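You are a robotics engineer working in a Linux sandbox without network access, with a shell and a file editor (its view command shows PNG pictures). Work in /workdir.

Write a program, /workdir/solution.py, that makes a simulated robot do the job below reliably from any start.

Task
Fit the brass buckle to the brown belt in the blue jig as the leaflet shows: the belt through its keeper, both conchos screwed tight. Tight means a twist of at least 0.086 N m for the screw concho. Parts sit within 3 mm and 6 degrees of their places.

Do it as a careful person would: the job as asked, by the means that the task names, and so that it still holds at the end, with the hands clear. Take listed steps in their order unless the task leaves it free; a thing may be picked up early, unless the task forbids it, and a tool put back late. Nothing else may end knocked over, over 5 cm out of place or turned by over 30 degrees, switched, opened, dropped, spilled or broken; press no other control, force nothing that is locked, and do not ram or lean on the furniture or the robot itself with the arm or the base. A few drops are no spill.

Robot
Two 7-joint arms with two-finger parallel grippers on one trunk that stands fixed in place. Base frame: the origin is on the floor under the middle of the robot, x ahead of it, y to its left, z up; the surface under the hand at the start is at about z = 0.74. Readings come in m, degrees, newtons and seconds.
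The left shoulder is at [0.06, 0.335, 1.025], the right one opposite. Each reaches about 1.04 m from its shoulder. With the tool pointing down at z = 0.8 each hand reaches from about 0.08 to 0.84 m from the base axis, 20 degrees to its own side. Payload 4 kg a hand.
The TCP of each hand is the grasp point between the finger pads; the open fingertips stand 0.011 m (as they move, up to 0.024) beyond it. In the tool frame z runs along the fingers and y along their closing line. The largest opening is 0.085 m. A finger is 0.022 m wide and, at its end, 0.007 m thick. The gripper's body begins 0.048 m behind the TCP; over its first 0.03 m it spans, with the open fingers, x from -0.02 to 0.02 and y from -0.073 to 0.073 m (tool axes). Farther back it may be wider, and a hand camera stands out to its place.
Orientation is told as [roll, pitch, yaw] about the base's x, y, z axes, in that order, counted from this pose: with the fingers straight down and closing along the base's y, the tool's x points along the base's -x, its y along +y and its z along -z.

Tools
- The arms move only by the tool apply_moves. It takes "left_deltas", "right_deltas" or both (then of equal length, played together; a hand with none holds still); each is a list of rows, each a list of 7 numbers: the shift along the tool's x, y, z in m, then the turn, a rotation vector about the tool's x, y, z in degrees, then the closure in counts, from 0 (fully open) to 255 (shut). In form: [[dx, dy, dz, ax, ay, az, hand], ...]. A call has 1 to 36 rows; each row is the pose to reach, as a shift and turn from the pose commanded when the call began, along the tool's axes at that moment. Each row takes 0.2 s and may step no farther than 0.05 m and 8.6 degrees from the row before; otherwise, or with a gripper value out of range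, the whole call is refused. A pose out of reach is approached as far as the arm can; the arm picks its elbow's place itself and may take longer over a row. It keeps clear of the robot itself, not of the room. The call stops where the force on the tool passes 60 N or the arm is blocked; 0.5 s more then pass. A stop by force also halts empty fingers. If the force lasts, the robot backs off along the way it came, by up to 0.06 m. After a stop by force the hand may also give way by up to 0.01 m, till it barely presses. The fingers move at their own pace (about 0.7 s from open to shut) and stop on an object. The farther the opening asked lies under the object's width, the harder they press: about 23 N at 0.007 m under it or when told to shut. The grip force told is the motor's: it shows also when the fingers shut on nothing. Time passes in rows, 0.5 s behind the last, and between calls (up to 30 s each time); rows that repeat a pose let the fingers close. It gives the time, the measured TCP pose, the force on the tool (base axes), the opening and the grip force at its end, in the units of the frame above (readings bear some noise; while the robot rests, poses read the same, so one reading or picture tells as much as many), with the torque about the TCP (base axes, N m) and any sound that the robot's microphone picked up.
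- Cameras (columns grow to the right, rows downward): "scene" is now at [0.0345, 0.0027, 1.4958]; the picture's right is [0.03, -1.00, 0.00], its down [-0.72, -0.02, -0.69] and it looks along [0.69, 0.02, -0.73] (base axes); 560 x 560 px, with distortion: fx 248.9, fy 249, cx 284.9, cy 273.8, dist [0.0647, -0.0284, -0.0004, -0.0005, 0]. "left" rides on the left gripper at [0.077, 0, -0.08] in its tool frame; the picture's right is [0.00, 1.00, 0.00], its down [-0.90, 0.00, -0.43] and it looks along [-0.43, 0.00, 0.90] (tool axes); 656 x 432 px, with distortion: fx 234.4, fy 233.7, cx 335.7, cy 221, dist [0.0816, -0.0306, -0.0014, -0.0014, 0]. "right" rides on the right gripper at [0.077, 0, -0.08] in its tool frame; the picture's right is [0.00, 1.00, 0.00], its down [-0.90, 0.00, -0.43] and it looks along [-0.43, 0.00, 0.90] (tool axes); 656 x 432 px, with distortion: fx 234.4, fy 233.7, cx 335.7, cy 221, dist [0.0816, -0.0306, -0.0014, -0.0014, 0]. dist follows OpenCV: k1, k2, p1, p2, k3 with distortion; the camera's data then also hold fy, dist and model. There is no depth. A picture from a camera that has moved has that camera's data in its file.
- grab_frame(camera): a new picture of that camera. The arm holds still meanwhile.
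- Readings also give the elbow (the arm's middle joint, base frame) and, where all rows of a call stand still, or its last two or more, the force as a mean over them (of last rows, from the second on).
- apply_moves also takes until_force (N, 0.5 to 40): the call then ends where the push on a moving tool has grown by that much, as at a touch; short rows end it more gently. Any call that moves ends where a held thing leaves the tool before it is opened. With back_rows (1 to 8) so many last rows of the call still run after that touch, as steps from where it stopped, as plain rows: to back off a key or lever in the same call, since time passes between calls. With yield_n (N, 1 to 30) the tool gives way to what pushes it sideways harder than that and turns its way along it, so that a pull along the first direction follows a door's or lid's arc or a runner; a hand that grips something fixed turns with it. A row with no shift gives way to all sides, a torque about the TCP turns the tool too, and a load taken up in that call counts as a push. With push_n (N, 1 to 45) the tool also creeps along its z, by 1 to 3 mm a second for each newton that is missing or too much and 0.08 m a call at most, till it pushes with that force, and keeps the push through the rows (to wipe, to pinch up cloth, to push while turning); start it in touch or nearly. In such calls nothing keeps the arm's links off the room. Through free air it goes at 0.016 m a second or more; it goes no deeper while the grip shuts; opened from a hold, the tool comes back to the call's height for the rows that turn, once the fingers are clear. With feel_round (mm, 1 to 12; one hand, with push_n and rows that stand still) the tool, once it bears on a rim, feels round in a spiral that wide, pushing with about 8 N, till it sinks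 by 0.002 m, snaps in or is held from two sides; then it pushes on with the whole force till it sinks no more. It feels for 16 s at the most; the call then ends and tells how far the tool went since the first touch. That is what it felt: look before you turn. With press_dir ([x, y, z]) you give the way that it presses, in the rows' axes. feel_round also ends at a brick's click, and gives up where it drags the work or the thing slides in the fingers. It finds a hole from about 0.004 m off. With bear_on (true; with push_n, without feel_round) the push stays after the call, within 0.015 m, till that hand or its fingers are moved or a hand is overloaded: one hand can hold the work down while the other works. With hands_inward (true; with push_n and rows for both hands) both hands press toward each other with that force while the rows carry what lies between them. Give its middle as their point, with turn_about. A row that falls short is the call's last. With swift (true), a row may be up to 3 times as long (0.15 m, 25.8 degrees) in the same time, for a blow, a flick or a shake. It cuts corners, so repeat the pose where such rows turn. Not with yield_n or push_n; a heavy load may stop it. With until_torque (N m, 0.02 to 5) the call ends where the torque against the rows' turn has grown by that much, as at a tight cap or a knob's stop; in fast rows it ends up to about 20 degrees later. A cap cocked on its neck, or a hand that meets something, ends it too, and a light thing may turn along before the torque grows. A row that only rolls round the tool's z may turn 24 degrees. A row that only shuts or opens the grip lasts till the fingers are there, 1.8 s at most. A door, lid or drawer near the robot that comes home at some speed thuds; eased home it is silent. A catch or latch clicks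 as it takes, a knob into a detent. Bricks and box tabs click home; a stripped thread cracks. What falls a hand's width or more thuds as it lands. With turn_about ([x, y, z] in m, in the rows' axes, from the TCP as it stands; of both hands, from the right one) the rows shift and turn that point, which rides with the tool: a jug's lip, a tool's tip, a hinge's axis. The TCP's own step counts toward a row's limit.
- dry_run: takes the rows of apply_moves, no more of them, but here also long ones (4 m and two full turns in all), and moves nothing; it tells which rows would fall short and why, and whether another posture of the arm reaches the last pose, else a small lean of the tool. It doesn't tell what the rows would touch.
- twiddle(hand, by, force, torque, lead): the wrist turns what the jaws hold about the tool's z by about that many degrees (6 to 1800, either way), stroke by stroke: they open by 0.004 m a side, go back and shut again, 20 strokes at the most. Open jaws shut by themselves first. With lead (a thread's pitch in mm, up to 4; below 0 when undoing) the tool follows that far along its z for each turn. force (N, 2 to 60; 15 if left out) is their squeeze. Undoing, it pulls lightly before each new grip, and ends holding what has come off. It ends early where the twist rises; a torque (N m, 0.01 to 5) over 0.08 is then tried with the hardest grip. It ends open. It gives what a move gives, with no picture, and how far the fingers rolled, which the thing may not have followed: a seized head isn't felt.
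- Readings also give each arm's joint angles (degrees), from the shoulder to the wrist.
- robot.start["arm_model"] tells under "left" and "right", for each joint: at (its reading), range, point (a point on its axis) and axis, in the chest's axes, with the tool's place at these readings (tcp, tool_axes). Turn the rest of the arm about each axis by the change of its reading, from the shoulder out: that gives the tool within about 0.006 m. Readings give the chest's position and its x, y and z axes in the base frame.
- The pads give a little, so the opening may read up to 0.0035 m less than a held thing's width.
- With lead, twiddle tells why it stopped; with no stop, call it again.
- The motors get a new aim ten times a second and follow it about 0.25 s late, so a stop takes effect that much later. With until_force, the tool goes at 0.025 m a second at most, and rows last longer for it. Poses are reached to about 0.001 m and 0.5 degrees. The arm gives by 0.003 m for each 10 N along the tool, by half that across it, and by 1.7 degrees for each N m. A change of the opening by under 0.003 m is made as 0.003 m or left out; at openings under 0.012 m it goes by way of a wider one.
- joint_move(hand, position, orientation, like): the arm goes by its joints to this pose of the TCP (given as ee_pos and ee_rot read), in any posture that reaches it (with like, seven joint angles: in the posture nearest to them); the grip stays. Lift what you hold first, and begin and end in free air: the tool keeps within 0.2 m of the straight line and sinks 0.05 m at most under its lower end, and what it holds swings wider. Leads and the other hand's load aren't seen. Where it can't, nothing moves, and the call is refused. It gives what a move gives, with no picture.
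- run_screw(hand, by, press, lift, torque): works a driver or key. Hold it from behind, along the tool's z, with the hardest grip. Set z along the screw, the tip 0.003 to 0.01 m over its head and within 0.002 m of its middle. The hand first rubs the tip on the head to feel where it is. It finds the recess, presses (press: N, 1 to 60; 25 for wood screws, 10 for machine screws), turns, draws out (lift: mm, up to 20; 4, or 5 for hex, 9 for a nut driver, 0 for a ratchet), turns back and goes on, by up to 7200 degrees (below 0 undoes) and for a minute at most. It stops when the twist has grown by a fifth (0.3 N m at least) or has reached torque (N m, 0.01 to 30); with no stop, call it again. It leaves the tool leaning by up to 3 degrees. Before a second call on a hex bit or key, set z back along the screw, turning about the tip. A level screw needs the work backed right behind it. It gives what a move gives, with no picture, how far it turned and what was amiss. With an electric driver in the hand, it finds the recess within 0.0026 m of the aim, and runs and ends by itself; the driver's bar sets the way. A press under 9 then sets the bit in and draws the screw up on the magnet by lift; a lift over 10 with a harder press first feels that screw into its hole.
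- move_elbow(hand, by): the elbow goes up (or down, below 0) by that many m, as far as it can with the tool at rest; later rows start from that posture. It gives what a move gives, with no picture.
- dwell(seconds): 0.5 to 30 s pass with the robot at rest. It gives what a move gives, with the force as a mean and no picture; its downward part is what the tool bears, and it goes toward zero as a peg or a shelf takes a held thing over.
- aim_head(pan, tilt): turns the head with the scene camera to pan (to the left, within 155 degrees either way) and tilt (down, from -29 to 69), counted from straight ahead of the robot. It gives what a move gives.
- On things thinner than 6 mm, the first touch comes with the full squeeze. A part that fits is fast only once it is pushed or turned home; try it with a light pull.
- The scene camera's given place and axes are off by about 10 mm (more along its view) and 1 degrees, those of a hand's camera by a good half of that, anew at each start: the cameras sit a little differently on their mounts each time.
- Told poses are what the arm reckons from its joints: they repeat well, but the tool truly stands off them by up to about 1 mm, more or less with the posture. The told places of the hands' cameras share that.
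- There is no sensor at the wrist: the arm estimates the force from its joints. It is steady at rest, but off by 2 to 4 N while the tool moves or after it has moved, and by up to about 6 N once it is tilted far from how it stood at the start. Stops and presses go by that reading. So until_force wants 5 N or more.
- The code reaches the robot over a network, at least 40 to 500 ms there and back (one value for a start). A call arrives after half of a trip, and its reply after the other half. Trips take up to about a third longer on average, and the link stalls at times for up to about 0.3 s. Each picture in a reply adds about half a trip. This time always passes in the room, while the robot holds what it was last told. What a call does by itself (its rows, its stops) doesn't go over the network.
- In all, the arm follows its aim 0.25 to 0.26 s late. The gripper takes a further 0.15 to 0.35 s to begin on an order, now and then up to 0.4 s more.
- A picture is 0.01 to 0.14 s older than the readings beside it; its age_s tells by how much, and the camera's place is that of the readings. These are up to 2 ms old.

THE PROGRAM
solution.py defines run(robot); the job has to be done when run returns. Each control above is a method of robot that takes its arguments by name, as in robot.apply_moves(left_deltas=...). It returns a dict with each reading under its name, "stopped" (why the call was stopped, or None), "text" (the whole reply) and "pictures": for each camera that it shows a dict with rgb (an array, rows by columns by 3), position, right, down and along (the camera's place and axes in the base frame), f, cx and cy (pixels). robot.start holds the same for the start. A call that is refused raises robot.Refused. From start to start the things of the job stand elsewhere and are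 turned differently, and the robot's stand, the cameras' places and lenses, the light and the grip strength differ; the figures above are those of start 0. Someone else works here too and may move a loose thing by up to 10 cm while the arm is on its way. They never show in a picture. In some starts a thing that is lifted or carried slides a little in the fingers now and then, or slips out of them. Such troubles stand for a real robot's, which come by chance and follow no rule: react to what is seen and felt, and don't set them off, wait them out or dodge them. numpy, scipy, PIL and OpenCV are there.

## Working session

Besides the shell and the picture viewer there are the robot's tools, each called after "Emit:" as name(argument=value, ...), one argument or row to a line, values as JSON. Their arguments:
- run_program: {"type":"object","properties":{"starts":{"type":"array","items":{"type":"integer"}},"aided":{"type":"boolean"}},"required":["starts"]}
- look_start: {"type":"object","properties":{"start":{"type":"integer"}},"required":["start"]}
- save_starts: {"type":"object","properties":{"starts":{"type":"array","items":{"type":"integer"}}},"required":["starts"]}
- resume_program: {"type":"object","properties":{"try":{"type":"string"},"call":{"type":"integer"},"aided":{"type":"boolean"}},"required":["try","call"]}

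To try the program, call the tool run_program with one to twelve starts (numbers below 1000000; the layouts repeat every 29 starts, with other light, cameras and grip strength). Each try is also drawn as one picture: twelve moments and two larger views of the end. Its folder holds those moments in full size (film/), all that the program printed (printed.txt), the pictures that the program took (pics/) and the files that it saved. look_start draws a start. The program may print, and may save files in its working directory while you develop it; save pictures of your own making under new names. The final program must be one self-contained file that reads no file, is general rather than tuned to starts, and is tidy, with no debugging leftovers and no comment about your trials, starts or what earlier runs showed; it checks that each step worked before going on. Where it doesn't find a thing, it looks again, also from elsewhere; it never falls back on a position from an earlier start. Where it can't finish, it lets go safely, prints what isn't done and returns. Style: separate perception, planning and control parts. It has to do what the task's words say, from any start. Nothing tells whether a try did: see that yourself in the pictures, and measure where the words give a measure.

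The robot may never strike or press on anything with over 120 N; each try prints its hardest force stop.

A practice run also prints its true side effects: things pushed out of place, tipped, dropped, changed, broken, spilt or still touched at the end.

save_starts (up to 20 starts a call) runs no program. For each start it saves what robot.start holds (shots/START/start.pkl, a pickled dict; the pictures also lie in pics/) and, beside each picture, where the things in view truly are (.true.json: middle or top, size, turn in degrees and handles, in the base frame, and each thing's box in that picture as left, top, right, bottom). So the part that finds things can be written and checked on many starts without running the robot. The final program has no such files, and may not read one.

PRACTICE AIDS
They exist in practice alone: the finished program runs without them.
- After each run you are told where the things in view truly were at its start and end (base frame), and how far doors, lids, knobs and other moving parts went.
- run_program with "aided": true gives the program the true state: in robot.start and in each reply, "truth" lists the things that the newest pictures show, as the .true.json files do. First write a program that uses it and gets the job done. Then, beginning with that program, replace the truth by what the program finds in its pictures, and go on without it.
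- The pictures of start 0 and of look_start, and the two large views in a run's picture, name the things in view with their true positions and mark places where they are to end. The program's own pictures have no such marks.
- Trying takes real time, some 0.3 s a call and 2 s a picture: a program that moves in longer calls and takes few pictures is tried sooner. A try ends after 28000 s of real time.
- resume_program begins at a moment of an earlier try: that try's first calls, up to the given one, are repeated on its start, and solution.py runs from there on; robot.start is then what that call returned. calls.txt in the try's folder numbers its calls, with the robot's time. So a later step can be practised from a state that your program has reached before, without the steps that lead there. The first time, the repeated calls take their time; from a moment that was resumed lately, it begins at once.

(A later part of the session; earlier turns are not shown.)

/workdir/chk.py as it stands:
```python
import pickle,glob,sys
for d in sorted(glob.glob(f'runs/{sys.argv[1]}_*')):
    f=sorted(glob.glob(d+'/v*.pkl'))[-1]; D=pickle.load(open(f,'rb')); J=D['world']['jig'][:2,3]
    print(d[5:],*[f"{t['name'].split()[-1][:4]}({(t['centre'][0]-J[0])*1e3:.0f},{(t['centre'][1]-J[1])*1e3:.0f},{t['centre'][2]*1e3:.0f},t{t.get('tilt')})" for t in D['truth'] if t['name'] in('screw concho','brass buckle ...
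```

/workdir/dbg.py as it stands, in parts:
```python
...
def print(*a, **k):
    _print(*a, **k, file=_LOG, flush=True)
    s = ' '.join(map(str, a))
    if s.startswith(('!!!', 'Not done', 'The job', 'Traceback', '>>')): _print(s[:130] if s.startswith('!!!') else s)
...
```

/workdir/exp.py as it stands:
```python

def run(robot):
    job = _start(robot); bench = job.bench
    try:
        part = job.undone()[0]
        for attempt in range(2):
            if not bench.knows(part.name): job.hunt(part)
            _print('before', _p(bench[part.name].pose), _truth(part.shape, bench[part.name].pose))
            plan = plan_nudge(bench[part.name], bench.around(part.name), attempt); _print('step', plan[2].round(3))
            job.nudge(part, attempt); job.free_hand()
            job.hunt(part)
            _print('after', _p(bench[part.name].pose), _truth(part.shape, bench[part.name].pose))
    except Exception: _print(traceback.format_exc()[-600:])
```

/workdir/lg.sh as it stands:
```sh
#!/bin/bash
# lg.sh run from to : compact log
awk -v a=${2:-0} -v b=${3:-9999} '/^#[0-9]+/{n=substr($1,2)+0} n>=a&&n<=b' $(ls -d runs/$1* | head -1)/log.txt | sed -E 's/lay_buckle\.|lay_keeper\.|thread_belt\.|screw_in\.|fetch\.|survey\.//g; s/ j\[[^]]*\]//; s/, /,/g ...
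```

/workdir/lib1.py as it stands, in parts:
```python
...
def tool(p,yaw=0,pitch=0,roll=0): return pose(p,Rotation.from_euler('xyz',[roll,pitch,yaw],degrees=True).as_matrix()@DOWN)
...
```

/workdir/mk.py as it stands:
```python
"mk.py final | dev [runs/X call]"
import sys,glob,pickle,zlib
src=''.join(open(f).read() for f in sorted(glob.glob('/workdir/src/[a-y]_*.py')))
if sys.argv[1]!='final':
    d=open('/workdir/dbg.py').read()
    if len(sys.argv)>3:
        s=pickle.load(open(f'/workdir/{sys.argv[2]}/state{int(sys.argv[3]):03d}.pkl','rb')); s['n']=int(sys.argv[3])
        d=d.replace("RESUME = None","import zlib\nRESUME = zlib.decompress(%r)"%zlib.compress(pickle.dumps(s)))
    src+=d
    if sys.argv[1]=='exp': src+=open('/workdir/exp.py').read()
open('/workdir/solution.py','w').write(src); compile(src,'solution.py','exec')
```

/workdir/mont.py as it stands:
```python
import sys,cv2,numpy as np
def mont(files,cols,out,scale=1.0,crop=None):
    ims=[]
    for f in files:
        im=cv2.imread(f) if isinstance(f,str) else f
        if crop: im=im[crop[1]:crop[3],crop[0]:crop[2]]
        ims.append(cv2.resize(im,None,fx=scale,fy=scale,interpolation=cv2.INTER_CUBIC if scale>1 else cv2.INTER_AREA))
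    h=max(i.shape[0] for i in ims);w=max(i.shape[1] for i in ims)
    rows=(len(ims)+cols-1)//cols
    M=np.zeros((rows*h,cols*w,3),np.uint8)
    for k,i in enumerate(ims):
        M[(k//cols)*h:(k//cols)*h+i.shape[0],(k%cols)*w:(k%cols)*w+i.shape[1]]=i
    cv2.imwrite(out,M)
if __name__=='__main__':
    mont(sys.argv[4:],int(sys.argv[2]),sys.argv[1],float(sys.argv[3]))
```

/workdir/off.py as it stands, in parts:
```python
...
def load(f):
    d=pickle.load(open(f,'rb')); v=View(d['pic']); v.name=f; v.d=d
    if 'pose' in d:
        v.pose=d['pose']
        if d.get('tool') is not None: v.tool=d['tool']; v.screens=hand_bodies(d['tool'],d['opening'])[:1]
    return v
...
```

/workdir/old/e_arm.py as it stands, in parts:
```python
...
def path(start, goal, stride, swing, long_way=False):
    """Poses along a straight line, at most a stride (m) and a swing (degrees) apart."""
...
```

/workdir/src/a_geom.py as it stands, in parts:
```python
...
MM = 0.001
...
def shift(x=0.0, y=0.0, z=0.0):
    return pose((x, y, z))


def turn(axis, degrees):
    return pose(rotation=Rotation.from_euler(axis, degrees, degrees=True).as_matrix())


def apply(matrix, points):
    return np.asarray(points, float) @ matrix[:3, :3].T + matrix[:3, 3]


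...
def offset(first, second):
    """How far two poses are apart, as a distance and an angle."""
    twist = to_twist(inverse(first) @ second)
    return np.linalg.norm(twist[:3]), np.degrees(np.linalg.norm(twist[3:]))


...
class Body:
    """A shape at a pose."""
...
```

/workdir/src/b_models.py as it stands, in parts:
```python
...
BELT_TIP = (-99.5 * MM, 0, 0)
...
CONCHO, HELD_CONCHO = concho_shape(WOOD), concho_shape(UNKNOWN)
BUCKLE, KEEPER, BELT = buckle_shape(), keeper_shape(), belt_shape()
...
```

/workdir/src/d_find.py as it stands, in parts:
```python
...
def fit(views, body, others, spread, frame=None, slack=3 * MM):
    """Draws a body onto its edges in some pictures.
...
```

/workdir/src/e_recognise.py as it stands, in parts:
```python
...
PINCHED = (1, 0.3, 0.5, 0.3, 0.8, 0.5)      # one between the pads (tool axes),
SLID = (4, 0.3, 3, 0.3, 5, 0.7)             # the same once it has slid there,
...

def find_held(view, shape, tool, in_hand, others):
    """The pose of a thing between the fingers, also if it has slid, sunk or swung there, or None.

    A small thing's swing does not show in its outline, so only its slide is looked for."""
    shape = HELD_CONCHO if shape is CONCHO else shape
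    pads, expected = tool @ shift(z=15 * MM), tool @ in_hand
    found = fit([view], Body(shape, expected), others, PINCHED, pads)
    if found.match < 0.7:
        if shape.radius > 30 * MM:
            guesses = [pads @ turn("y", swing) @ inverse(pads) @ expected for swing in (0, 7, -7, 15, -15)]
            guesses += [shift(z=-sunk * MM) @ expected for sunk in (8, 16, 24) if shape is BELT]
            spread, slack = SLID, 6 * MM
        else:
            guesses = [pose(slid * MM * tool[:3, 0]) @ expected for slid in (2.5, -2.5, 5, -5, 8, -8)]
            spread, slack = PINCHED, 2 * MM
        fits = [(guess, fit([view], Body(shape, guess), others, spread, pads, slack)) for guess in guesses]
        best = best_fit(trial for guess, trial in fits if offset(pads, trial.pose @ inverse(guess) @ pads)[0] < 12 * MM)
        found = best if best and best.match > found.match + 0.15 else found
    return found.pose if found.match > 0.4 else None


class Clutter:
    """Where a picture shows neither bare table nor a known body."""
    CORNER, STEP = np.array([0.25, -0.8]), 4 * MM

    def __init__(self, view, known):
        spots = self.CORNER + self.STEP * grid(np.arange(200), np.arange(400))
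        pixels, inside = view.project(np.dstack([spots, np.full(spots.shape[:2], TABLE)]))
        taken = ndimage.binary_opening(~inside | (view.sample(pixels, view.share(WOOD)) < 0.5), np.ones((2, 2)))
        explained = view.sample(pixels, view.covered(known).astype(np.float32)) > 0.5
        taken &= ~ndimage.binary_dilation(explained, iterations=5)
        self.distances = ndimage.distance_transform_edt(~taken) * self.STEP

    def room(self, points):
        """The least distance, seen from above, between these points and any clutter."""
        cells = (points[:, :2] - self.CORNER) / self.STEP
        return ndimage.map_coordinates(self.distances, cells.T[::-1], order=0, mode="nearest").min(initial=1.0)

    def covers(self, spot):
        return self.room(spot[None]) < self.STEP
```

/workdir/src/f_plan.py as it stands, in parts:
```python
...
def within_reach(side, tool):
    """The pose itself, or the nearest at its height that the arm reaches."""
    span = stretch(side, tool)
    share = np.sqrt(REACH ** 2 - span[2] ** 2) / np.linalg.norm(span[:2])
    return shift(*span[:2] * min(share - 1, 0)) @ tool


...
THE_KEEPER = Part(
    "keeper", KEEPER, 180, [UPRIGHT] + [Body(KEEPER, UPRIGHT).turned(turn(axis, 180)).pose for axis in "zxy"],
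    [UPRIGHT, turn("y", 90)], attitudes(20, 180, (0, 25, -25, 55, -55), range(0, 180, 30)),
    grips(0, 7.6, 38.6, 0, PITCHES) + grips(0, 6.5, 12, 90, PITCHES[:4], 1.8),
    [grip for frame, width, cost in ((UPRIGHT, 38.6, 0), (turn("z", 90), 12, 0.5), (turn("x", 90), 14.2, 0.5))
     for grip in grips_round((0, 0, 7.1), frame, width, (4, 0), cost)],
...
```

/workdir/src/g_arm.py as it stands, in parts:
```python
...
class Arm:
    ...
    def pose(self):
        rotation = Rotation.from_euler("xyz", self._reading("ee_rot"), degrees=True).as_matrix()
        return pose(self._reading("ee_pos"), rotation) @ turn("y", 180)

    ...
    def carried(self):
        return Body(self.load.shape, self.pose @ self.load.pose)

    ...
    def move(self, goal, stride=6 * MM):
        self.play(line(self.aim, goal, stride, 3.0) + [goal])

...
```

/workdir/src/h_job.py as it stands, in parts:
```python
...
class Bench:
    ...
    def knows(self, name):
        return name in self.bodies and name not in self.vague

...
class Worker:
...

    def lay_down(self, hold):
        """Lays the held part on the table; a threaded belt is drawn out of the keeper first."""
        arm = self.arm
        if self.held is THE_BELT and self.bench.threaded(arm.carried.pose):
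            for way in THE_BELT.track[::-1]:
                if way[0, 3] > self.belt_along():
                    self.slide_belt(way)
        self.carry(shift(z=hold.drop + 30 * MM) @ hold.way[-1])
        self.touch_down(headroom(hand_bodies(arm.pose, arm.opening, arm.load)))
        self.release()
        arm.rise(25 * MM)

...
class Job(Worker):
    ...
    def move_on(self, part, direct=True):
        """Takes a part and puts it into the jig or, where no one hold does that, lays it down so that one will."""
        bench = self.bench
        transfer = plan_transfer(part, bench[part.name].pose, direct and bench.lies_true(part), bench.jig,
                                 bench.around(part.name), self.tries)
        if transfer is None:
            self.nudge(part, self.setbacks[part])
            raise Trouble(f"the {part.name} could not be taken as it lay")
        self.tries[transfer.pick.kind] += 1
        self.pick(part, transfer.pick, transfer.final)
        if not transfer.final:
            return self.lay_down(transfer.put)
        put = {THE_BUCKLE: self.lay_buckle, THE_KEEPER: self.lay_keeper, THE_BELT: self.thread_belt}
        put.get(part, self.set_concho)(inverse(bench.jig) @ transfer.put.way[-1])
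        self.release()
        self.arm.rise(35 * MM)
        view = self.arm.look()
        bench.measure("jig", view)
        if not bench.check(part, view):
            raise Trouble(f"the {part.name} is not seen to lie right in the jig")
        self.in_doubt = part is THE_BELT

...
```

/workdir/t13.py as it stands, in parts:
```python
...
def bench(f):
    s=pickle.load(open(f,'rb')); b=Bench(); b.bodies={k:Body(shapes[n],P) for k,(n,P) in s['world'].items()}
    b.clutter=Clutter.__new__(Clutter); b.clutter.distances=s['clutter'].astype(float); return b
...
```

```bash
cd /workdir && python3 - <<'EOF'
s=open('src/e_recognise.py').read()
i=s.index('def find_held('); j=s.index('class Clutter')
s=s[:i]+'''def find_held(view, shape, tool, in_hand, others):
    """The pose of a thing between the fingers, also if it has slid, sunk or swung there, or None.

    A small thing's swing does not show in its outline, so only its slide is looked for."""
    def trial(guess, spread, slack, doubt):
        found = fit([view], Body(HELD_CONCHO if shape is CONCHO else shape, guess), others, spread, pads, slack)
        return found.match * (offset(pads, found.pose @ inverse(guess) @ pads)[0] < 12 * MM) - doubt, found

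    pads, expected = tool @ shift(z=15 * MM), tool @ in_hand
    trials = [trial(expected, PINCHED, 3 * MM, 0.0)]
    if shape.radius > 30 * MM:
        trials.append(trial(expected, SLID, 6 * MM, 0.05))
        guesses = [pads @ turn("y", swing) @ inverse(pads) @ expected for swing in (7, -7, 15, -15)]
        guesses += [shift(z=-sunk * MM) @ expected for sunk in (8, 16, 24) if shape is BELT]
        spread, slack = SLID, 6 * MM
    else:
        guesses = [pose(slid * MM * tool[:3, 0]) @ expected for slid in (2.5, -2.5, 5, -5, 8, -8)]
        spread, slack = PINCHED, 2 * MM
    if trials[0][0] < 0.7:
        trials += [trial(guess, spread, slack, 0.15) for guess in guesses]
    _, best = max(trials, key=score_of)
    return best.pose if best.match > 0.4 else None


'''+s[j:]
open('src/e_recognise.py','w').write(s)
EOF
W=200 ./lg.sh 049_start104 158 204 | grep -v "views_round\|FAIL belt" | cut -c1-200 | head -70
```

```text
     fit  belt m0.86 c0.89 [702.7,-111.0,767.3] h-89.0 t10.6 moved 11.1/13.1 | true [0.702,-0.117] z0.75 h-89.0 t11
     fit  belt m0.86 c0.89 [702.7,-111.0,767.3] h-89.0 t10.6 moved 3.8/0.9 | true [0.702,-0.117] z0.75 h-89.0 t11
     fit  belt m0.86 c0.89 [702.7,-111.0,767.3] h-89.0 t10.6 moved 1.3/2.5 | true [0.702,-0.117] z0.75 h-89.0 t11
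     fit  belt m0.86 c0.89 [702.7,-111.0,767.3] h-89.0 t10.6 moved 1.0/2.5 | true [0.702,-0.117] z0.75 h-89.0 t11
     fit  belt m0.86 c0.89 [702.7,-111.0,767.3] h-89.0 t10.6 moved 2.5/4.1 | true [0.702,-0.117] z0.75 h-89.0 t11
=== STEP after call 158: move_on belt
     plan belt STAGE[r f91 p2 r0 w32/50 c0.2 d0 [702.7,-111.0,767.3] h-89.0 t10.6][r f90 p-9 r0 w32/50 c0.2 d0 [540.0,39.7,740.0] h-90.0 t0.0] 8s
#160 454s r move_on.pick.travel [704.0,-183.4,856.2] [0.2,1.6,-89.1] F[1.1,-1.6,-0.1] o50.8/0
     fit  jig m0.91 c0.88 [705.6,0.3,739.9] h-90.0 t0.2 moved 0.5/0.1
     fit  belt m0.91 c0.83 [702.5,-112.2,767.5] h-89.0 t10.6 moved 1.0/0.1 | true [0.702,-0.117] z0.75 h-89.0 t11
     again [702.5,-112.2,767.8] h-89.0 t10.6 | true [0.702,-0.117] z0.75 h-89.0 t11
#162 456s r move_on.pick.move [703.9,-184.5,856.4] [0.2,1.6,-89.1] F[1.5,-1.3,-0.1] o50.8/0
#163 460s r move_on.pick.feel [703.4,-184.8,800.3] [0.2,1.6,-89.1] F[1.8,-1.2,1.0] o50.8/0
     short 0.5
#165 464s r move_on.lay_down.carry.move [704.0,-184.1,818.3] [0.2,1.6,-89.1] F[1.1,0.5,-1.3] o31.9/27
     held belt m0.99 [703.0,-111.4,785.0] h-89.0 t10.4 d[0.2,0.3,-0.2] | true [0.702,-0.117] z0.767 h-89.0 t10
#167 468s r move_on.lay_down.carry.travel [539.2,-26.2,816.5] [0.0,-8.8,-89.9] F[1.0,-1.3,-1.4] o31.9/27
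#168 476s r move_on.lay_down.touch_down.feel [539.2,-26.2,785.8] [0.0,-8.6,-89.9] F[-1.4,-0.6,3.0] o31.9/27 stopped in row 34 (right hand): force
     short 0.2
#170 479s r move_on.lay_down.rise.move [539.4,-26.3,810.5] [0.0,-8.5,-89.9] F[0.3,-0.4,-0.3] o41.5/0
=== STEP after call 170: hunt belt
#172 484s r hunt.sight.view_of.travel [469.2,-14.3,866.4] [0.0,19.8,-142.2] F[0.1,-0.2,0.0] o59.7/0
     search belt 0.81 [539.3,40.4,740.0] h-90.6 t0.0; 0.81 [539.6,41.8,740.0] h-90.6 t0.0;
     fit  belt m0.71 c0.87 [539.2,40.7,741.8] h-90.0 t0.7 moved 1.8/0.9 | true [0.539,0.04] z0.739 h-90.0 t1
     fit  belt m0.71 c0.87 [539.2,40.7,741.8] h-90.0 t0.7 moved 2.1/0.9 | true [0.539,0.04] z0.739 h-90.0 t1
=== STEP after call 173: review
#174 490s r review.view_of.travel [627.0,-31.2,876.2] [0.0,19.8,-152.2] F[0.9,-0.3,0.7] o59.7/0
     fit  jig m0.97 c0.89 [705.5,1.0,740.2] h-90.0 t0.1 moved 0.8/0.1
     fit  buckle m0.96 c0.95 [705.4,52.5,760.2] h-89.6 t0.0 moved 0.2/0.1 | true [0.705,0.052] z0.76 h-90.0 t0
     FAIL keeper m0.00 c0.00 [705.5,-37.7,761.2] h89.3 t0.0 moved 0.0/0.0 | true [0.538,0.087] z0.74 h-91.0 t0
=== STEP after call 175: hunt keeper
#176 494s r hunt.sight.view_of.travel [625.0,-73.6,867.3] [0.2,20.2,-155.5] F[0.5,-1.0,0.6] o59.7/0
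     search keeper
     leads []
#178 500s r hunt.spots_for.overview.park.travel [398.6,-559.2,1000.6] [0.1,0.1,145.1] F[0.0,-0.1,-0.6] o59.7/0
#179 501s r hunt.spots_for.overview [398.7,-559.1,1000.6] [0.1,0.1,145.1] F[-0.1,-0.1,-0.4] o59.7/0
     leads [[732.0,36.0],[545.0,94.0]]
#181 506s r hunt.sight.view_of.travel [656.0,-7.6,869.3] [-0.1,20.0,-151.8] F[-0.5,0.1,1.0] o59.7/0
     search keeper
     leads [[546.0,85.0]]
     FAIL keeper m0.02 c0.00 [705.6,-38.1,761.2] h90.7 t0.1 moved 0.4/1.4 | true [0.538,0.087] z0.74 h-91.0 t0
     fit  keeper m0.81 c0.90 [538.8,87.5,754.1] h-91.0 t176.6 moved 1.7/12.1 | true [0.538,0.087] z0.74 h-91.0 t0
     fit  keeper m0.81 c0.90 [538.8,87.5,754.1] h-91.0 t176.6 moved 1.5/10.1 | true [0.538,0.087] z0.74 h-91.0 t0
     fit  keeper m0.81 c0.90 [538.4,88.2,739.9] h89.0 t3.4 moved 2.3/11.1 | true [0.538,0.087] z0.74 h-91.0 t0
     fit  keeper m0.81 c0.90 [538.4,88.2,739.9] h89.0 t3.3 moved 1.8/9.3 | true [0.538,0.087] z0.74 h-91.0 t0
=== STEP after call 190: move_on keeper
     plan keeper STAGE[l f-91 p-3 r2 w39/57 c0.3 d0 [538.8,87.5,754.1] h-91.0 t176.6][l f30 p0 r0 w39/57 c0.1 d0 [600.0,160.0,754.2] h30.0 t180.0] 6s
#191 543s r move_on.pick.use.park.travel [398.2,-560.1,998.6] [-0.2,-0.1,144.9] F[0.8,0.3,2.1] o59.7/0
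#193 551s l move_on.pick.travel [540.2,86.8,790.2] [1.6,-3.0,89.0] F[-0.6,0.9,-1.4] o56.8/0
     fit  keeper m0.72 c0.93 [539.0,88.8,753.5] h-90.0 t176.6 moved 1.4/1.0 | true [0.538,0.087] z0.74 h-91.0 t0
     again [539.0,88.8,754.1] h-90.0 t176.6 | true [0.538,0.087] z0.74 h-91.0 t0
#195 552s l move_on.pick.move [540.2,87.7,790.7] [1.5,-3.0,90.1] F[-0.2,-0.4,-0.6] o56.8/0
#196 555s l move_on.pick.feel [539.2,88.8,765.2] [1.5,-3.0,90.0] F[0.5,0.1,-1.5] o56.3/0
     short 0.0
#198 559s l move_on.lay_down.carry.move [539.3,89.0,783.7] [1.5,-3.0,90.0] F[0.4,0.1,-2.2] o38.9/26
#199 562s l move_on.lay_down.carry.travel [572.7,128.8,805.0] [1.0,-1.5,158.2] F[-2.6,-0.7,-0.5] o41.5/27 stopped in row 16 (left hand): the held thing left the tool; the commanded pose is now the mea
!!! TROUBLE at 199: stopped in row 16 (left hand): the held thing left the tool; the commanded pose is now the measured one
stopped in row 16 (left hand): the held thing left the tool; the commanded pose is now the measured one
=== STEP after call 199: recover
#200 564s r recover.free_hand [398.1,-559.9,998.9] [-0.2,-0.1,144.9] F[1.0,-0.9,0.9] o59.7/0
#201 567s l recover.free_hand.lay_down.carry.move [572.9,128.7,823.6] [1.0,-1.6,158.3] F[-1.0,0.8,-1.9] o39.7/27
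#202 569s l recover.free_hand.lay_down.carry.travel [535.7,141.1,816.1] [0.6,-0.7,154.9] F[0.3,0.3,-1.6] o14.8/2 stopped in row 5 (left hand): the held thing left the tool; the commanded pose is now t
!!! TROUBLE at 202: stopped in row 5 (left hand): the held thing left the tool; the commanded pose is now the measured one
stopped in row 5 (left hand): the held thing left the tool; the commanded pose is now the measured one
#203 576s l recover.free_hand.touch_down.feel [535.5,141.2,780.3] [0.6,-0.9,154.9] F[0.4,-1.2,0.2] o0.0/22
#204 578s l recover.free_hand.touch_down.feel [535.7,141.0,778.1] [0.6,-0.9,154.9] F[0.0,-0.7,1.2] o0.0/21 stopped in row 7 (left hand): force
```

```bash
cd /workdir && cat runs/0[34]*/log.txt | grep "^#.*left the tool" | awk '{print $4}' | sed 's/.*move_on\.//' | sort | uniq -c | sort -rn; W=200 ./lg.sh 049_start104 204 312 | grep -E "STEP|plan|TROUBLE|short|again|held|fit  keeper|FAIL keeper" | awk '!(/fit  keeper|FAIL keeper/ && seen[$NF $(NF-1)]++>1)' | cut -c1-190 | head -70
```

```text
     19 thread_belt.carry.travel
     13 set_concho.carry.travel
     11 lay_buckle.carry.travel
      7 lay_keeper.feel_over.carry.travel
      6 lay_keeper.carry.travel
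      6 lay_down.carry.travel
      5 lay_buckle.carry.move
      4 set_concho.feel_over.carry.travel
      2 recover.free_hand.lay_down.carry.travel
      1 lay_keeper.carry.move
      1 lay_down.touch_down.feel
      1 lay_down.carry.move
     short 12.4
=== STEP after call 207: hunt keeper
     FAIL keeper m0.58 c0.89 [535.0,145.2,740.5] h134.3 t0.1 moved 0.7/2.3 | true [0.534,0.144] z0.74 h-48.0 t0
     FAIL keeper m0.25 c0.51 [535.5,141.6,766.7] h-29.9 t174.6 moved 1.1/7.7 | true [0.534,0.144] z0.74 h-48.0 t0
=== STEP after call 218: review
=== STEP after call 220: move_on keeper
     plan keeper STAGE[l f-48 p7 r2 w39/57 c0.2 d0 [535.4,143.8,740.5] h132.3 t7.4][l f30 p0 r0 w39/57 c0.1 d0 [600.0,160.0,740.0] h-150.0 t0.0] 5s
     again [535.2,143.9,740.5] h133.6 t7.4 | true [0.534,0.144] z0.74 h-48.0 t0
     short -0.2
#227 637s l move_on.lay_down.carry.move [533.7,147.0,783.2] [1.8,7.2,133.6] F[1.3,0.5,-1.1] o27.5/0 stopped in row 6 (left hand): the held thing left the tool; the commanded pose is now the 
!!! TROUBLE at 227: stopped in row 6 (left hand): the held thing left the tool; the commanded pose is now the measured one
stopped in row 6 (left hand): the held thing left the tool; the commanded pose is now the measured one
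=== STEP after call 227: recover
=== STEP after call 230: hunt keeper
     FAIL keeper m0.63 c0.87 [534.1,146.5,740.1] h134.1 t0.0 moved 1.2/0.8 | true [0.533,0.145] z0.74 h-47.0 t0
     FAIL keeper m0.33 c0.56 [533.6,146.3,756.2] h133.1 t6.9 moved 3.4/14.3 | true [0.533,0.145] z0.74 h-47.0 t0
=== STEP after call 241: review
=== STEP after call 243: move_on keeper
     plan keeper STAGE[l f-47 p9 r1 w39/57 c0.2 d0 [533.9,146.6,754.4] h133.0 t171.2][l f30 p0 r0 w39/57 c0.1 d0 [600.0,160.0,754.2] h-150.0 t180.0] 4s
     again [532.9,146.7,754.4] h134.6 t171.2 | true [0.533,0.145] z0.74 h-47.0 t0
     short -0.2
#251 694s l move_on.lay_down.carry.travel [567.6,154.7,805.9] [0.6,4.1,173.8] F[0.4,1.2,-0.4] o24.4/2 stopped in row 10 (left hand): the held thing left the tool; the commanded pose is now t
!!! TROUBLE at 251: stopped in row 10 (left hand): the held thing left the tool; the commanded pose is now the measured one
stopped in row 10 (left hand): the held thing left the tool; the commanded pose is now the measured one
=== STEP after call 251: recover
=== STEP after call 254: hunt keeper
     fit  keeper m0.79 c0.92 [539.7,147.8,740.4] h124.7 t0.1 moved 0.6/0.6 | true [0.538,0.147] z0.74 h-55.0 t0
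     FAIL keeper m0.02 c0.00 [564.6,154.6,794.8] h-177.2 t178.6 moved 3.4/9.5 | true [0.538,0.147] z0.74 h-55.0 t0
=== STEP after call 265: review
=== STEP after call 267: move_on keeper
     plan keeper STAGE[r f125 p3 r-1 w39/57 c0.3 d0 [540.2,146.3,740.3] h124.9 t9.5][r f30 p12 r0 w39/57 c0.1 d0 [600.0,160.0,740.0] h30.0 t0.0] 4s
     again [539.8,145.5,740.3] h124.5 t9.4 | true [0.538,0.147] z0.74 h-55.0 t0
     short 0.4
     short 1.4
=== STEP after call 280: hunt keeper
     fit  keeper m0.70 c0.90 [600.8,163.0,740.7] h30.4 t0.3 moved 1.1/1.0 | true [0.6,0.16] z0.74 h-150.0 t0
=== STEP after call 283: move_on keeper
     plan keeper FINAL[r f30 p12 r0 w39/57 c0.1 d0 [600.7,163.0,740.0] h30.4 t0.0][r f90 p12 r-0 w39/57 c0.3 d0 [705.9,-36.4,760.9] h90.1 t0.1] 0s
     fit  keeper m0.62 c0.79 [599.8,160.0,738.0] h30.5 t0.1 moved 3.7/0.2 | true [0.6,0.16] z0.74 h-150.0 t0
     again [599.8,160.0,740.0] h30.5 t0.1 | true [0.6,0.16] z0.74 h-150.0 t0
     short 1.0
     held keeper m0.94 [704.8,-42.8,782.7] h88.4 t0.5 d[1.4,0.6,0.2] | true [0.705,-0.042] z0.782 h-92.0 t5
     held keeper m0.58 [707.1,-46.8,770.3] h90.5 t0.3 d[2.8,0.6,0.4] | true [0.707,-0.047] z0.77 h-91.0 t6
     short 0.3
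     held keeper m0.58 [705.9,-45.7,767.8] h90.0 t0.9 d[-0.3,-0.4,-0.7] | true [0.705,-0.045] z0.768 h-90.0 t2
     held keeper m0.49 [706.2,-37.4,768.5] h90.1 t0.5 d[0.2,-0.5,-0.7] | true [0.706,-0.038] z0.768 h-90.0 t2
     short -0.7
     FAIL keeper m0.38 c0.56 [706.9,-39.5,761.4] h98.1 t0.1 moved 2.8/7.6 | true [0.706,-0.04] z0.768 h-91.0 t8
!!! TROUBLE at 307: the keeper is not seen to lie right in the jig
=== STEP after call 307: recover
=== STEP after call 308: hunt keeper
     FAIL keeper m0.00 c0.00 [712.7,-39.2,740.0] h88.0 t0.0 moved 0.0/0.0 | true [0.706,-0.04] z0.768 h-91.0 t8
```

```bash
cd /workdir && X='|zzz' W=200 ./lg.sh 049_start104 284 308 | cut -c1-190; cat > t43.py <<'EOF'
exec(open('off.py').read())
ims=[]
import os
for n in range(286,308):
    f=f'runs/049_start104/v{n}.pkl'
    if os.path.exists(f):
        v=load(f); ims.append(np.clip(cv2.resize(v.rgb[130:330,230:440],None,fx=1.6,fy=1.6,interpolation=cv2.INTER_CUBIC)*1.3,0,255).astype(np.uint8)[:,:,::-1]); print(n,end=' ')
mont(ims,3,'o.png')
EOF
python3 t43.py
```

```text
#284 791s l move_on.pick.use.park.travel [399.8,559.4,1000.9] [0.1,0.0,-145.2] F[-0.9,0.8,-0.9] o60.3/0
#285 792s r move_on.pick.set_jaw [401.3,-560.8,998.3] [0.0,0.1,145.3] F[0.1,-0.9,1.7] o56.3/0
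#286 798s r move_on.pick.travel [601.0,161.7,791.5] [0.0,11.9,-149.8] F[1.1,1.1,1.0] o56.3/0
     fit  keeper m0.62 c0.79 [599.8,160.0,738.0] h30.5 t0.1 moved 3.7/0.2 | true [0.6,0.16] z0.74 h-150.0 t0
     again [599.8,160.0,740.0] h30.5 t0.1 | true [0.6,0.16] z0.74 h-150.0 t0
#288 800s r move_on.pick.move [599.0,159.5,790.6] [-0.5,12.1,-149.9] F[1.4,-0.4,0.4] o56.3/0
#289 802s r move_on.pick.feel [598.4,159.0,772.6] [-0.1,11.9,-149.5] F[0.5,-0.4,0.2] o56.3/0
     short 1.0
#290 804s r move_on.pick.set_jaw [598.5,159.1,772.8] [-0.2,12.0,-149.5] F[0.3,-0.9,2.6] o38.3/27
#291 806s r move_on.feel_over.carry.move [598.5,158.8,790.3] [-0.1,12.0,-149.5] F[1.7,0.3,0.7] o38.3/27
#292 810s r move_on.feel_over.carry.travel [705.4,-45.9,815.8] [-0.5,12.0,-90.6] F[-1.3,0.2,1.7] o38.9/27
     held keeper m0.94 [704.8,-42.8,782.7] h88.4 t0.5 d[1.4,0.6,0.2] | true [0.705,-0.042] z0.782 h-92.0 t5
     fit  jig m0.84 c0.75 [705.6,0.6,740.0] h-90.0 t0.2 moved 1.4/0.2
#294 813s r move_on.feel_over.line_up.move [707.4,-51.0,803.1] [0.2,11.5,-88.5] F[-1.6,-2.3,-0.2] o39.1/27
     held keeper m0.58 [707.1,-46.8,770.3] h90.5 t0.3 d[2.8,0.6,0.4] | true [0.707,-0.047] z0.77 h-91.0 t6
     fit  jig m0.84 c0.75 [705.7,0.7,739.9] h-90.0 t0.2 moved 0.2/0.0
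#296 816s r move_on.feel_over.line_up.move [706.3,-50.2,803.3] [0.3,11.6,-88.4] F[-0.3,-1.2,0.1] o39.1/27
#297 819s r move_on.feel_over.touch_down.feel [706.1,-50.0,796.8] [0.2,11.5,-88.4] F[-0.3,-2.5,0.2] o38.9/26 stopped in row 13 (right hand): force
     short 0.3
#298 820s r move_on.feel_over.rise.move [705.6,-49.4,800.5] [0.2,11.6,-88.4] F[-0.9,-1.7,-1.5] o38.9/27
     held keeper m0.58 [705.9,-45.7,767.8] h90.0 t0.9 d[-0.3,-0.4,-0.7] | true [0.705,-0.045] z0.768 h-90.0 t2
     fit  jig m0.82 c0.74 [705.6,0.6,740.1] h-90.0 t0.2 moved 0.3/0.1
#300 823s r move_on.feel_over.line_up.move [706.0,-41.8,801.0] [0.2,12.1,-88.5] F[0.9,-2.3,-0.4] o38.9/27
     held keeper m0.49 [706.2,-37.4,768.5] h90.1 t0.5 d[0.2,-0.5,-0.7] | true [0.706,-0.038] z0.768 h-90.0 t2
     fit  jig m0.83 c0.74 [705.7,0.7,740.1] h-90.0 t0.2 moved 0.1/0.0
#302 826s r move_on.feel_over.line_up.move [705.2,-42.0,800.0] [-0.3,12.0,-88.6] F[0.0,-2.4,-0.5] o38.9/27
#303 829s r move_on.sink.touch_down.feel [706.0,-41.7,793.4] [-0.1,12.1,-88.6] F[-2.0,-1.7,3.6] o38.9/27
#304 830s r move_on.sink.touch_down.feel.move [706.0,-41.8,793.5] [-0.3,12.0,-88.6] F[-0.3,-1.3,-0.8] o38.9/27
     short -0.7
#305 832s r move_on.release.let_go.set_jaw [706.1,-41.8,793.5] [-0.3,12.3,-88.6] F[-0.2,-3.0,-0.1] o48.7/0
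#306 834s r move_on.rise.move [705.5,-42.7,828.5] [-0.3,12.3,-88.6] F[0.6,-0.5,-0.9] o48.7/0
     fit  jig m0.88 c0.73 [705.6,0.8,740.3] h-90.0 t0.2 moved 0.2/0.0
     FAIL keeper m0.38 c0.56 [706.9,-39.5,761.4] h98.1 t0.1 moved 2.8/7.6 | true [0.706,-0.04] z0.768 h-91.0 t8
!!! TROUBLE at 307: the keeper is not seen to lie right in the jig
the keeper is not seen to lie right in the jig
=== STEP after call 307: recover
#308 837s r recover.free_hand.rise.move [705.1,-42.1,858.7] [-0.3,12.4,-88.6] F[0.8,-1.1,0.6] o48.7/0
=== STEP after call 308: hunt keeper
287 293 295 299 301 307 
```

View /workdir/o.png

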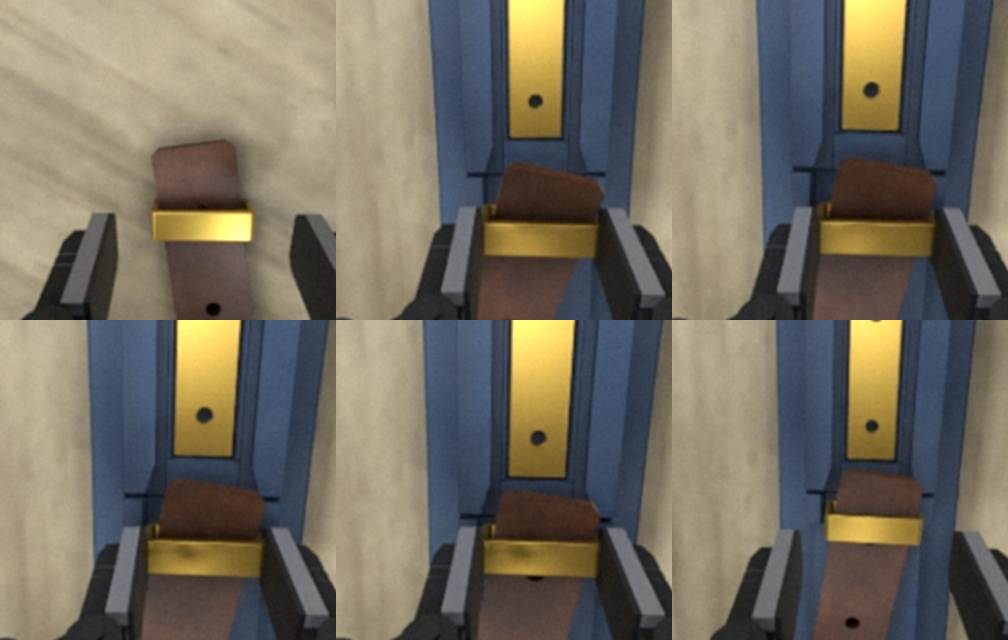

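```bash
cd /workdir && python3 - <<'EOF'
s=open('src/h_job.py').read()
s=s.replace('''    def lay_down(self, hold):''','''    def unstring(self):
        """Draws the held keeper off the belt's tip if the belt runs through it."""
        arm, belt = self.arm, self.bench["belt"].pose
        along, aside, above = apply(inverse(belt), arm.carried.middle) - BELT_TIP
        if -10 * MM < along < 140 * MM and np.hypot(aside, above) < 10 * MM:
            way = shift(z=1.5 * MM) @ pose(-(along + 15 * MM) * belt[:3, 0])
            arm.move(within_reach(arm.side, way @ arm.aim), 3 * MM)

    def lay_down(self, hold):''')
s=s.replace('''        if not transfer.final:
            return self.lay_down''','''        if part is THE_KEEPER and bench.knows("belt"):
            self.unstring()
        if not transfer.final:
            return self.lay_down''')
open('src/h_job.py','w').write(s)
EOF
python3 mk.py dev runs/049_start104 190 && echo built
```

```text
built
```

Emit:
resume_program(
  try="049_start104",
  call=190,
  aided=true,
)

```text
start 104: the program ran to its end; ended at 1047 s after 173 calls; force stops 0; side effects: none; picture: runs/050_start104/film.png
truly, at the start (base frame, m): brass buckle middle [0.56, 0.117, 0.744], turned 130.0 degrees; belt keeper middle [0.636, 0.286, 0.747], turned -98.0 degrees; drilled belt strap middle [0.558, -0.137, 0.773], turned -98.0 degrees; screw concho middle [0.705, -0.214, 0.758], turned -90.0 degrees; screw concho middle [0.705, -0.266, 0.758], turned -90.0 degrees; brass buckle prong middle [0.588, 0.083, 0.751], turned to -0.0 degrees (shut 0.0, open 75.0); thumb nut middle [0.605, 0.475, 0.747], turned -90.0 degrees; drive punch middle [0.77, 0.423, 0.782], turned -90.0 degrees; drive punch middle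 [0.77, 0.459, 0.782], turned -90.0 degrees; thumb nut middle [0.605, 0.55, 0.747], turned -90.0 degrees; buckle leaflet middle [0.899, 0.094, 0.873], turned -72.0 degrees; drive punch middle [0.77, 0.495, 0.782], turned -90.0 degrees; stop pin middle [0.68, 0.545, 0.761], turned -90.0 degrees
truly, at the end (base frame, m): brass buckle middle [0.705, 0.052, 0.765], turned -90.0 degrees; belt keeper middle [0.705, -0.038, 0.769], turned 90.0 degrees; drilled belt strap middle [0.705, -0.029, 0.797], turned -90.0 degrees; thumb nut middle [0.605, 0.55, 0.747], turned -90.0 degrees; thumb nut middle [0.605, 0.475, 0.747], turned -90.0 degrees; stop pin middle [0.68, 0.545, 0.761], turned -90.0 degrees; drive punch middle [0.77, 0.567, 0.782], turned -90.0 degrees; drive punch middle [0.77, 0.531, 0.782], turned -90.0 degrees; drive punch middle [0.77, 0.495, 0.782], turned -90.0 degrees; drive punch middle [0.77, 0.459, 0.782], turned -90.0 degrees
truly, parts that move: brass buckle prong turns from 0 (shut) to 75 (open) degrees: -0 at the start, -0 to -0 on the way, -0 at the end
The job is done.
```

```bash
cd /workdir && python3 chk.py 050; W=170 ./lg.sh 050_start104 190 235 | grep -E "STEP|plan|unstring|TROUBLE|fit  (belt|keeper)" | cut -c1-170 | head -24; python3 mk.py dev runs/049_start104 114 && echo built
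```

```text
050_start104 buck(-1,51,765,t0) keep(-1,-39,769,t0) stra(-1,-30,797,t0) conc(-1,41,770,t0) conc(-1,-3,770,t0)
     fit  keeper m0.75 c0.91 [538.7,88.9,739.8] h90.0 t3.5 moved 0.8/1.0 | true [0.538,0.087] z0.74 h-91.0 t0
#198 546s l move_on.unstring.move [539.6,153.8,766.8] [1.7,-3.0,90.0] F[-0.7,0.2,-1.9] o38.9/26
=== STEP after call 203: hunt keeper
     fit  keeper m0.80 c0.90 [602.1,160.7,739.4] h-150.3 t2.9 moved 2.2/3.0 | true [0.601,0.159] z0.74 h29.0 t0
     fit  keeper m0.81 c0.91 [602.1,160.8,739.5] h29.6 t3.1 moved 1.0/2.3 | true [0.601,0.159] z0.74 h29.0 t0
     fit  keeper m0.81 c0.91 [601.6,160.2,753.6] h-150.4 t176.8 moved 1.3/4.3 | true [0.601,0.159] z0.74 h29.0 t0
     fit  keeper m0.81 c0.91 [602.1,160.8,739.5] h29.6 t3.1 moved 0.6/2.6 | true [0.601,0.159] z0.74 h29.0 t0
     fit  keeper m0.80 c0.91 [601.6,160.2,753.6] h-150.4 t176.8 moved 1.1/5.0 | true [0.601,0.159] z0.74 h29.0 t0
=== STEP after call 214: move_on keeper
     plan keeper FINAL[r f30 p12 r0 w39/57 c0.1 d0 [601.8,160.5,740.0] h29.6 t0.0][r f90 p12 r-0 w39/57 c0.3 d0 [705.5,-37.4,761.2] h90.0 t0.1] 0s
     fit  keeper m0.93 c0.94 [601.5,159.6,739.5] h29.1 t0.0 moved 1.1/0.6 | true [0.601,0.159] z0.74 h29.0 t0
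built
```

Emit:
resume_program(
  try="049_start104",
  call=114,
  aided=true,
)

```text
start 104: the program ran to its end; ended at 748 s after 127 calls; force stops 0; side effects: none; picture: runs/051_start104/film.png
truly, at the start (base frame, m): brass buckle middle [0.56, 0.117, 0.744], turned 130.0 degrees; belt keeper middle [0.636, 0.286, 0.747], turned -98.0 degrees; drilled belt strap middle [0.558, -0.137, 0.773], turned -98.0 degrees; screw concho middle [0.705, -0.214, 0.758], turned -90.0 degrees; screw concho middle [0.705, -0.266, 0.758], turned -90.0 degrees; brass buckle prong middle [0.588, 0.083, 0.751], turned to -0.0 degrees (shut 0.0, open 75.0); thumb nut middle [0.605, 0.475, 0.747], turned -90.0 degrees; drive punch middle [0.77, 0.423, 0.782], turned -90.0 degrees; drive punch middle [0.77, 0.459, 0.782], turned -90.0 degrees; thumb nut middle [0.605, 0.55, 0.747], turned -90.0 degrees; buckle leaflet middle [0.899, 0.094, 0.873], turned -72.0 degrees; drive punch middle [0.77, 0.495, 0.782], turned -90.0 degrees; stop pin middle [0.68, 0.545, 0.761], turned -90.0 degrees
truly, at the end (base frame, m): brass buckle middle [0.705, 0.052, 0.765], turned -89.0 degrees; belt keeper middle [0.705, -0.038, 0.769], turned -90.0 degrees; drilled belt strap middle [0.704, -0.03, 0.797], turned -90.0 degrees; screw concho middle [0.705, 0.042, 0.77], turned 47.0 degrees; screw concho middle [0.705, -0.002, 0.77], turned 42.0 degrees; thumb nut middle [0.605, 0.55, 0.747], turned -90.0 degrees; thumb nut middle [0.605, 0.475, 0.747], turned -90.0 degrees; stop pin middle [0.68, 0.545, 0.761], turned -90.0 degrees; drive punch middle [0.77, 0.567, 0.782], turned -90.0 degrees; drive punch middle [0.77, 0.531, 0.782], turned -90.0 degrees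; drive punch middle [0.77, 0.495, 0.782], turned -90.0 degrees
truly, parts that move: brass buckle prong turns from 0 (shut) to 75 (open) degrees: -0 at the start, -0 to -0 on the way, -0 at the end
The job is done.
```

```bash
cd /workdir && cp -r src old/src_052 && python3 mk.py final && wc solution.py && awk 'length>120' solution.py | head && python3 -m pyflakes solution.py 2>&1 | head; grep -n -i -E "open\(|pickle|truth|debug|start [0-9]|trial" solution.py | head -20
```

```text
  2101  12922 103859 solution.py
python3.13: No module named pyflakes
621:        trials, chance = [(self(where), where) for where in poses], np.random.default_rng(0)
623:            trials = sorted(trials, key=score_of, reverse=True)[:keep]
624:            for index, _ in product(range(len(trials)), range(steps)):
626:                middle = apply(trials[index][1], self.shape.middle)
627:                where = pose(middle) @ from_twist(twist) @ pose(-middle) @ trials[index][1]
628:                trials[index] = max(trials[index], (self(where), where), key=score_of)
629:        return sorted(trials, key=score_of, reverse=True)
793:    found = max(fits, key=lambda trial: likeness(trial.pose) * trial.filled, default=None)
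830:    trials = [(score, seen), likeness.climb([upside_down(seen)])[0], *((1.11 * gain, where) for gain, where in likely)]
831:    _, seen = max(trials, key=lambda trial: trial[0] * (0.8 if shows_wrong_face(views, trial[1]) else 1.0))
855:    def trial(guess, spread, slack, doubt):
860:    trials = [trial(expected, PINCHED, 3 * MM, 0.0)]
862:        trials.append(trial(expected, SLID, 6 * MM, 0.05))
869:    if trials[0][0] < 0.7:
870:        trials += [trial(guess, spread, slack, 0.15) for guess in guesses]
871:    _, best = max(trials, key=score_of)
```

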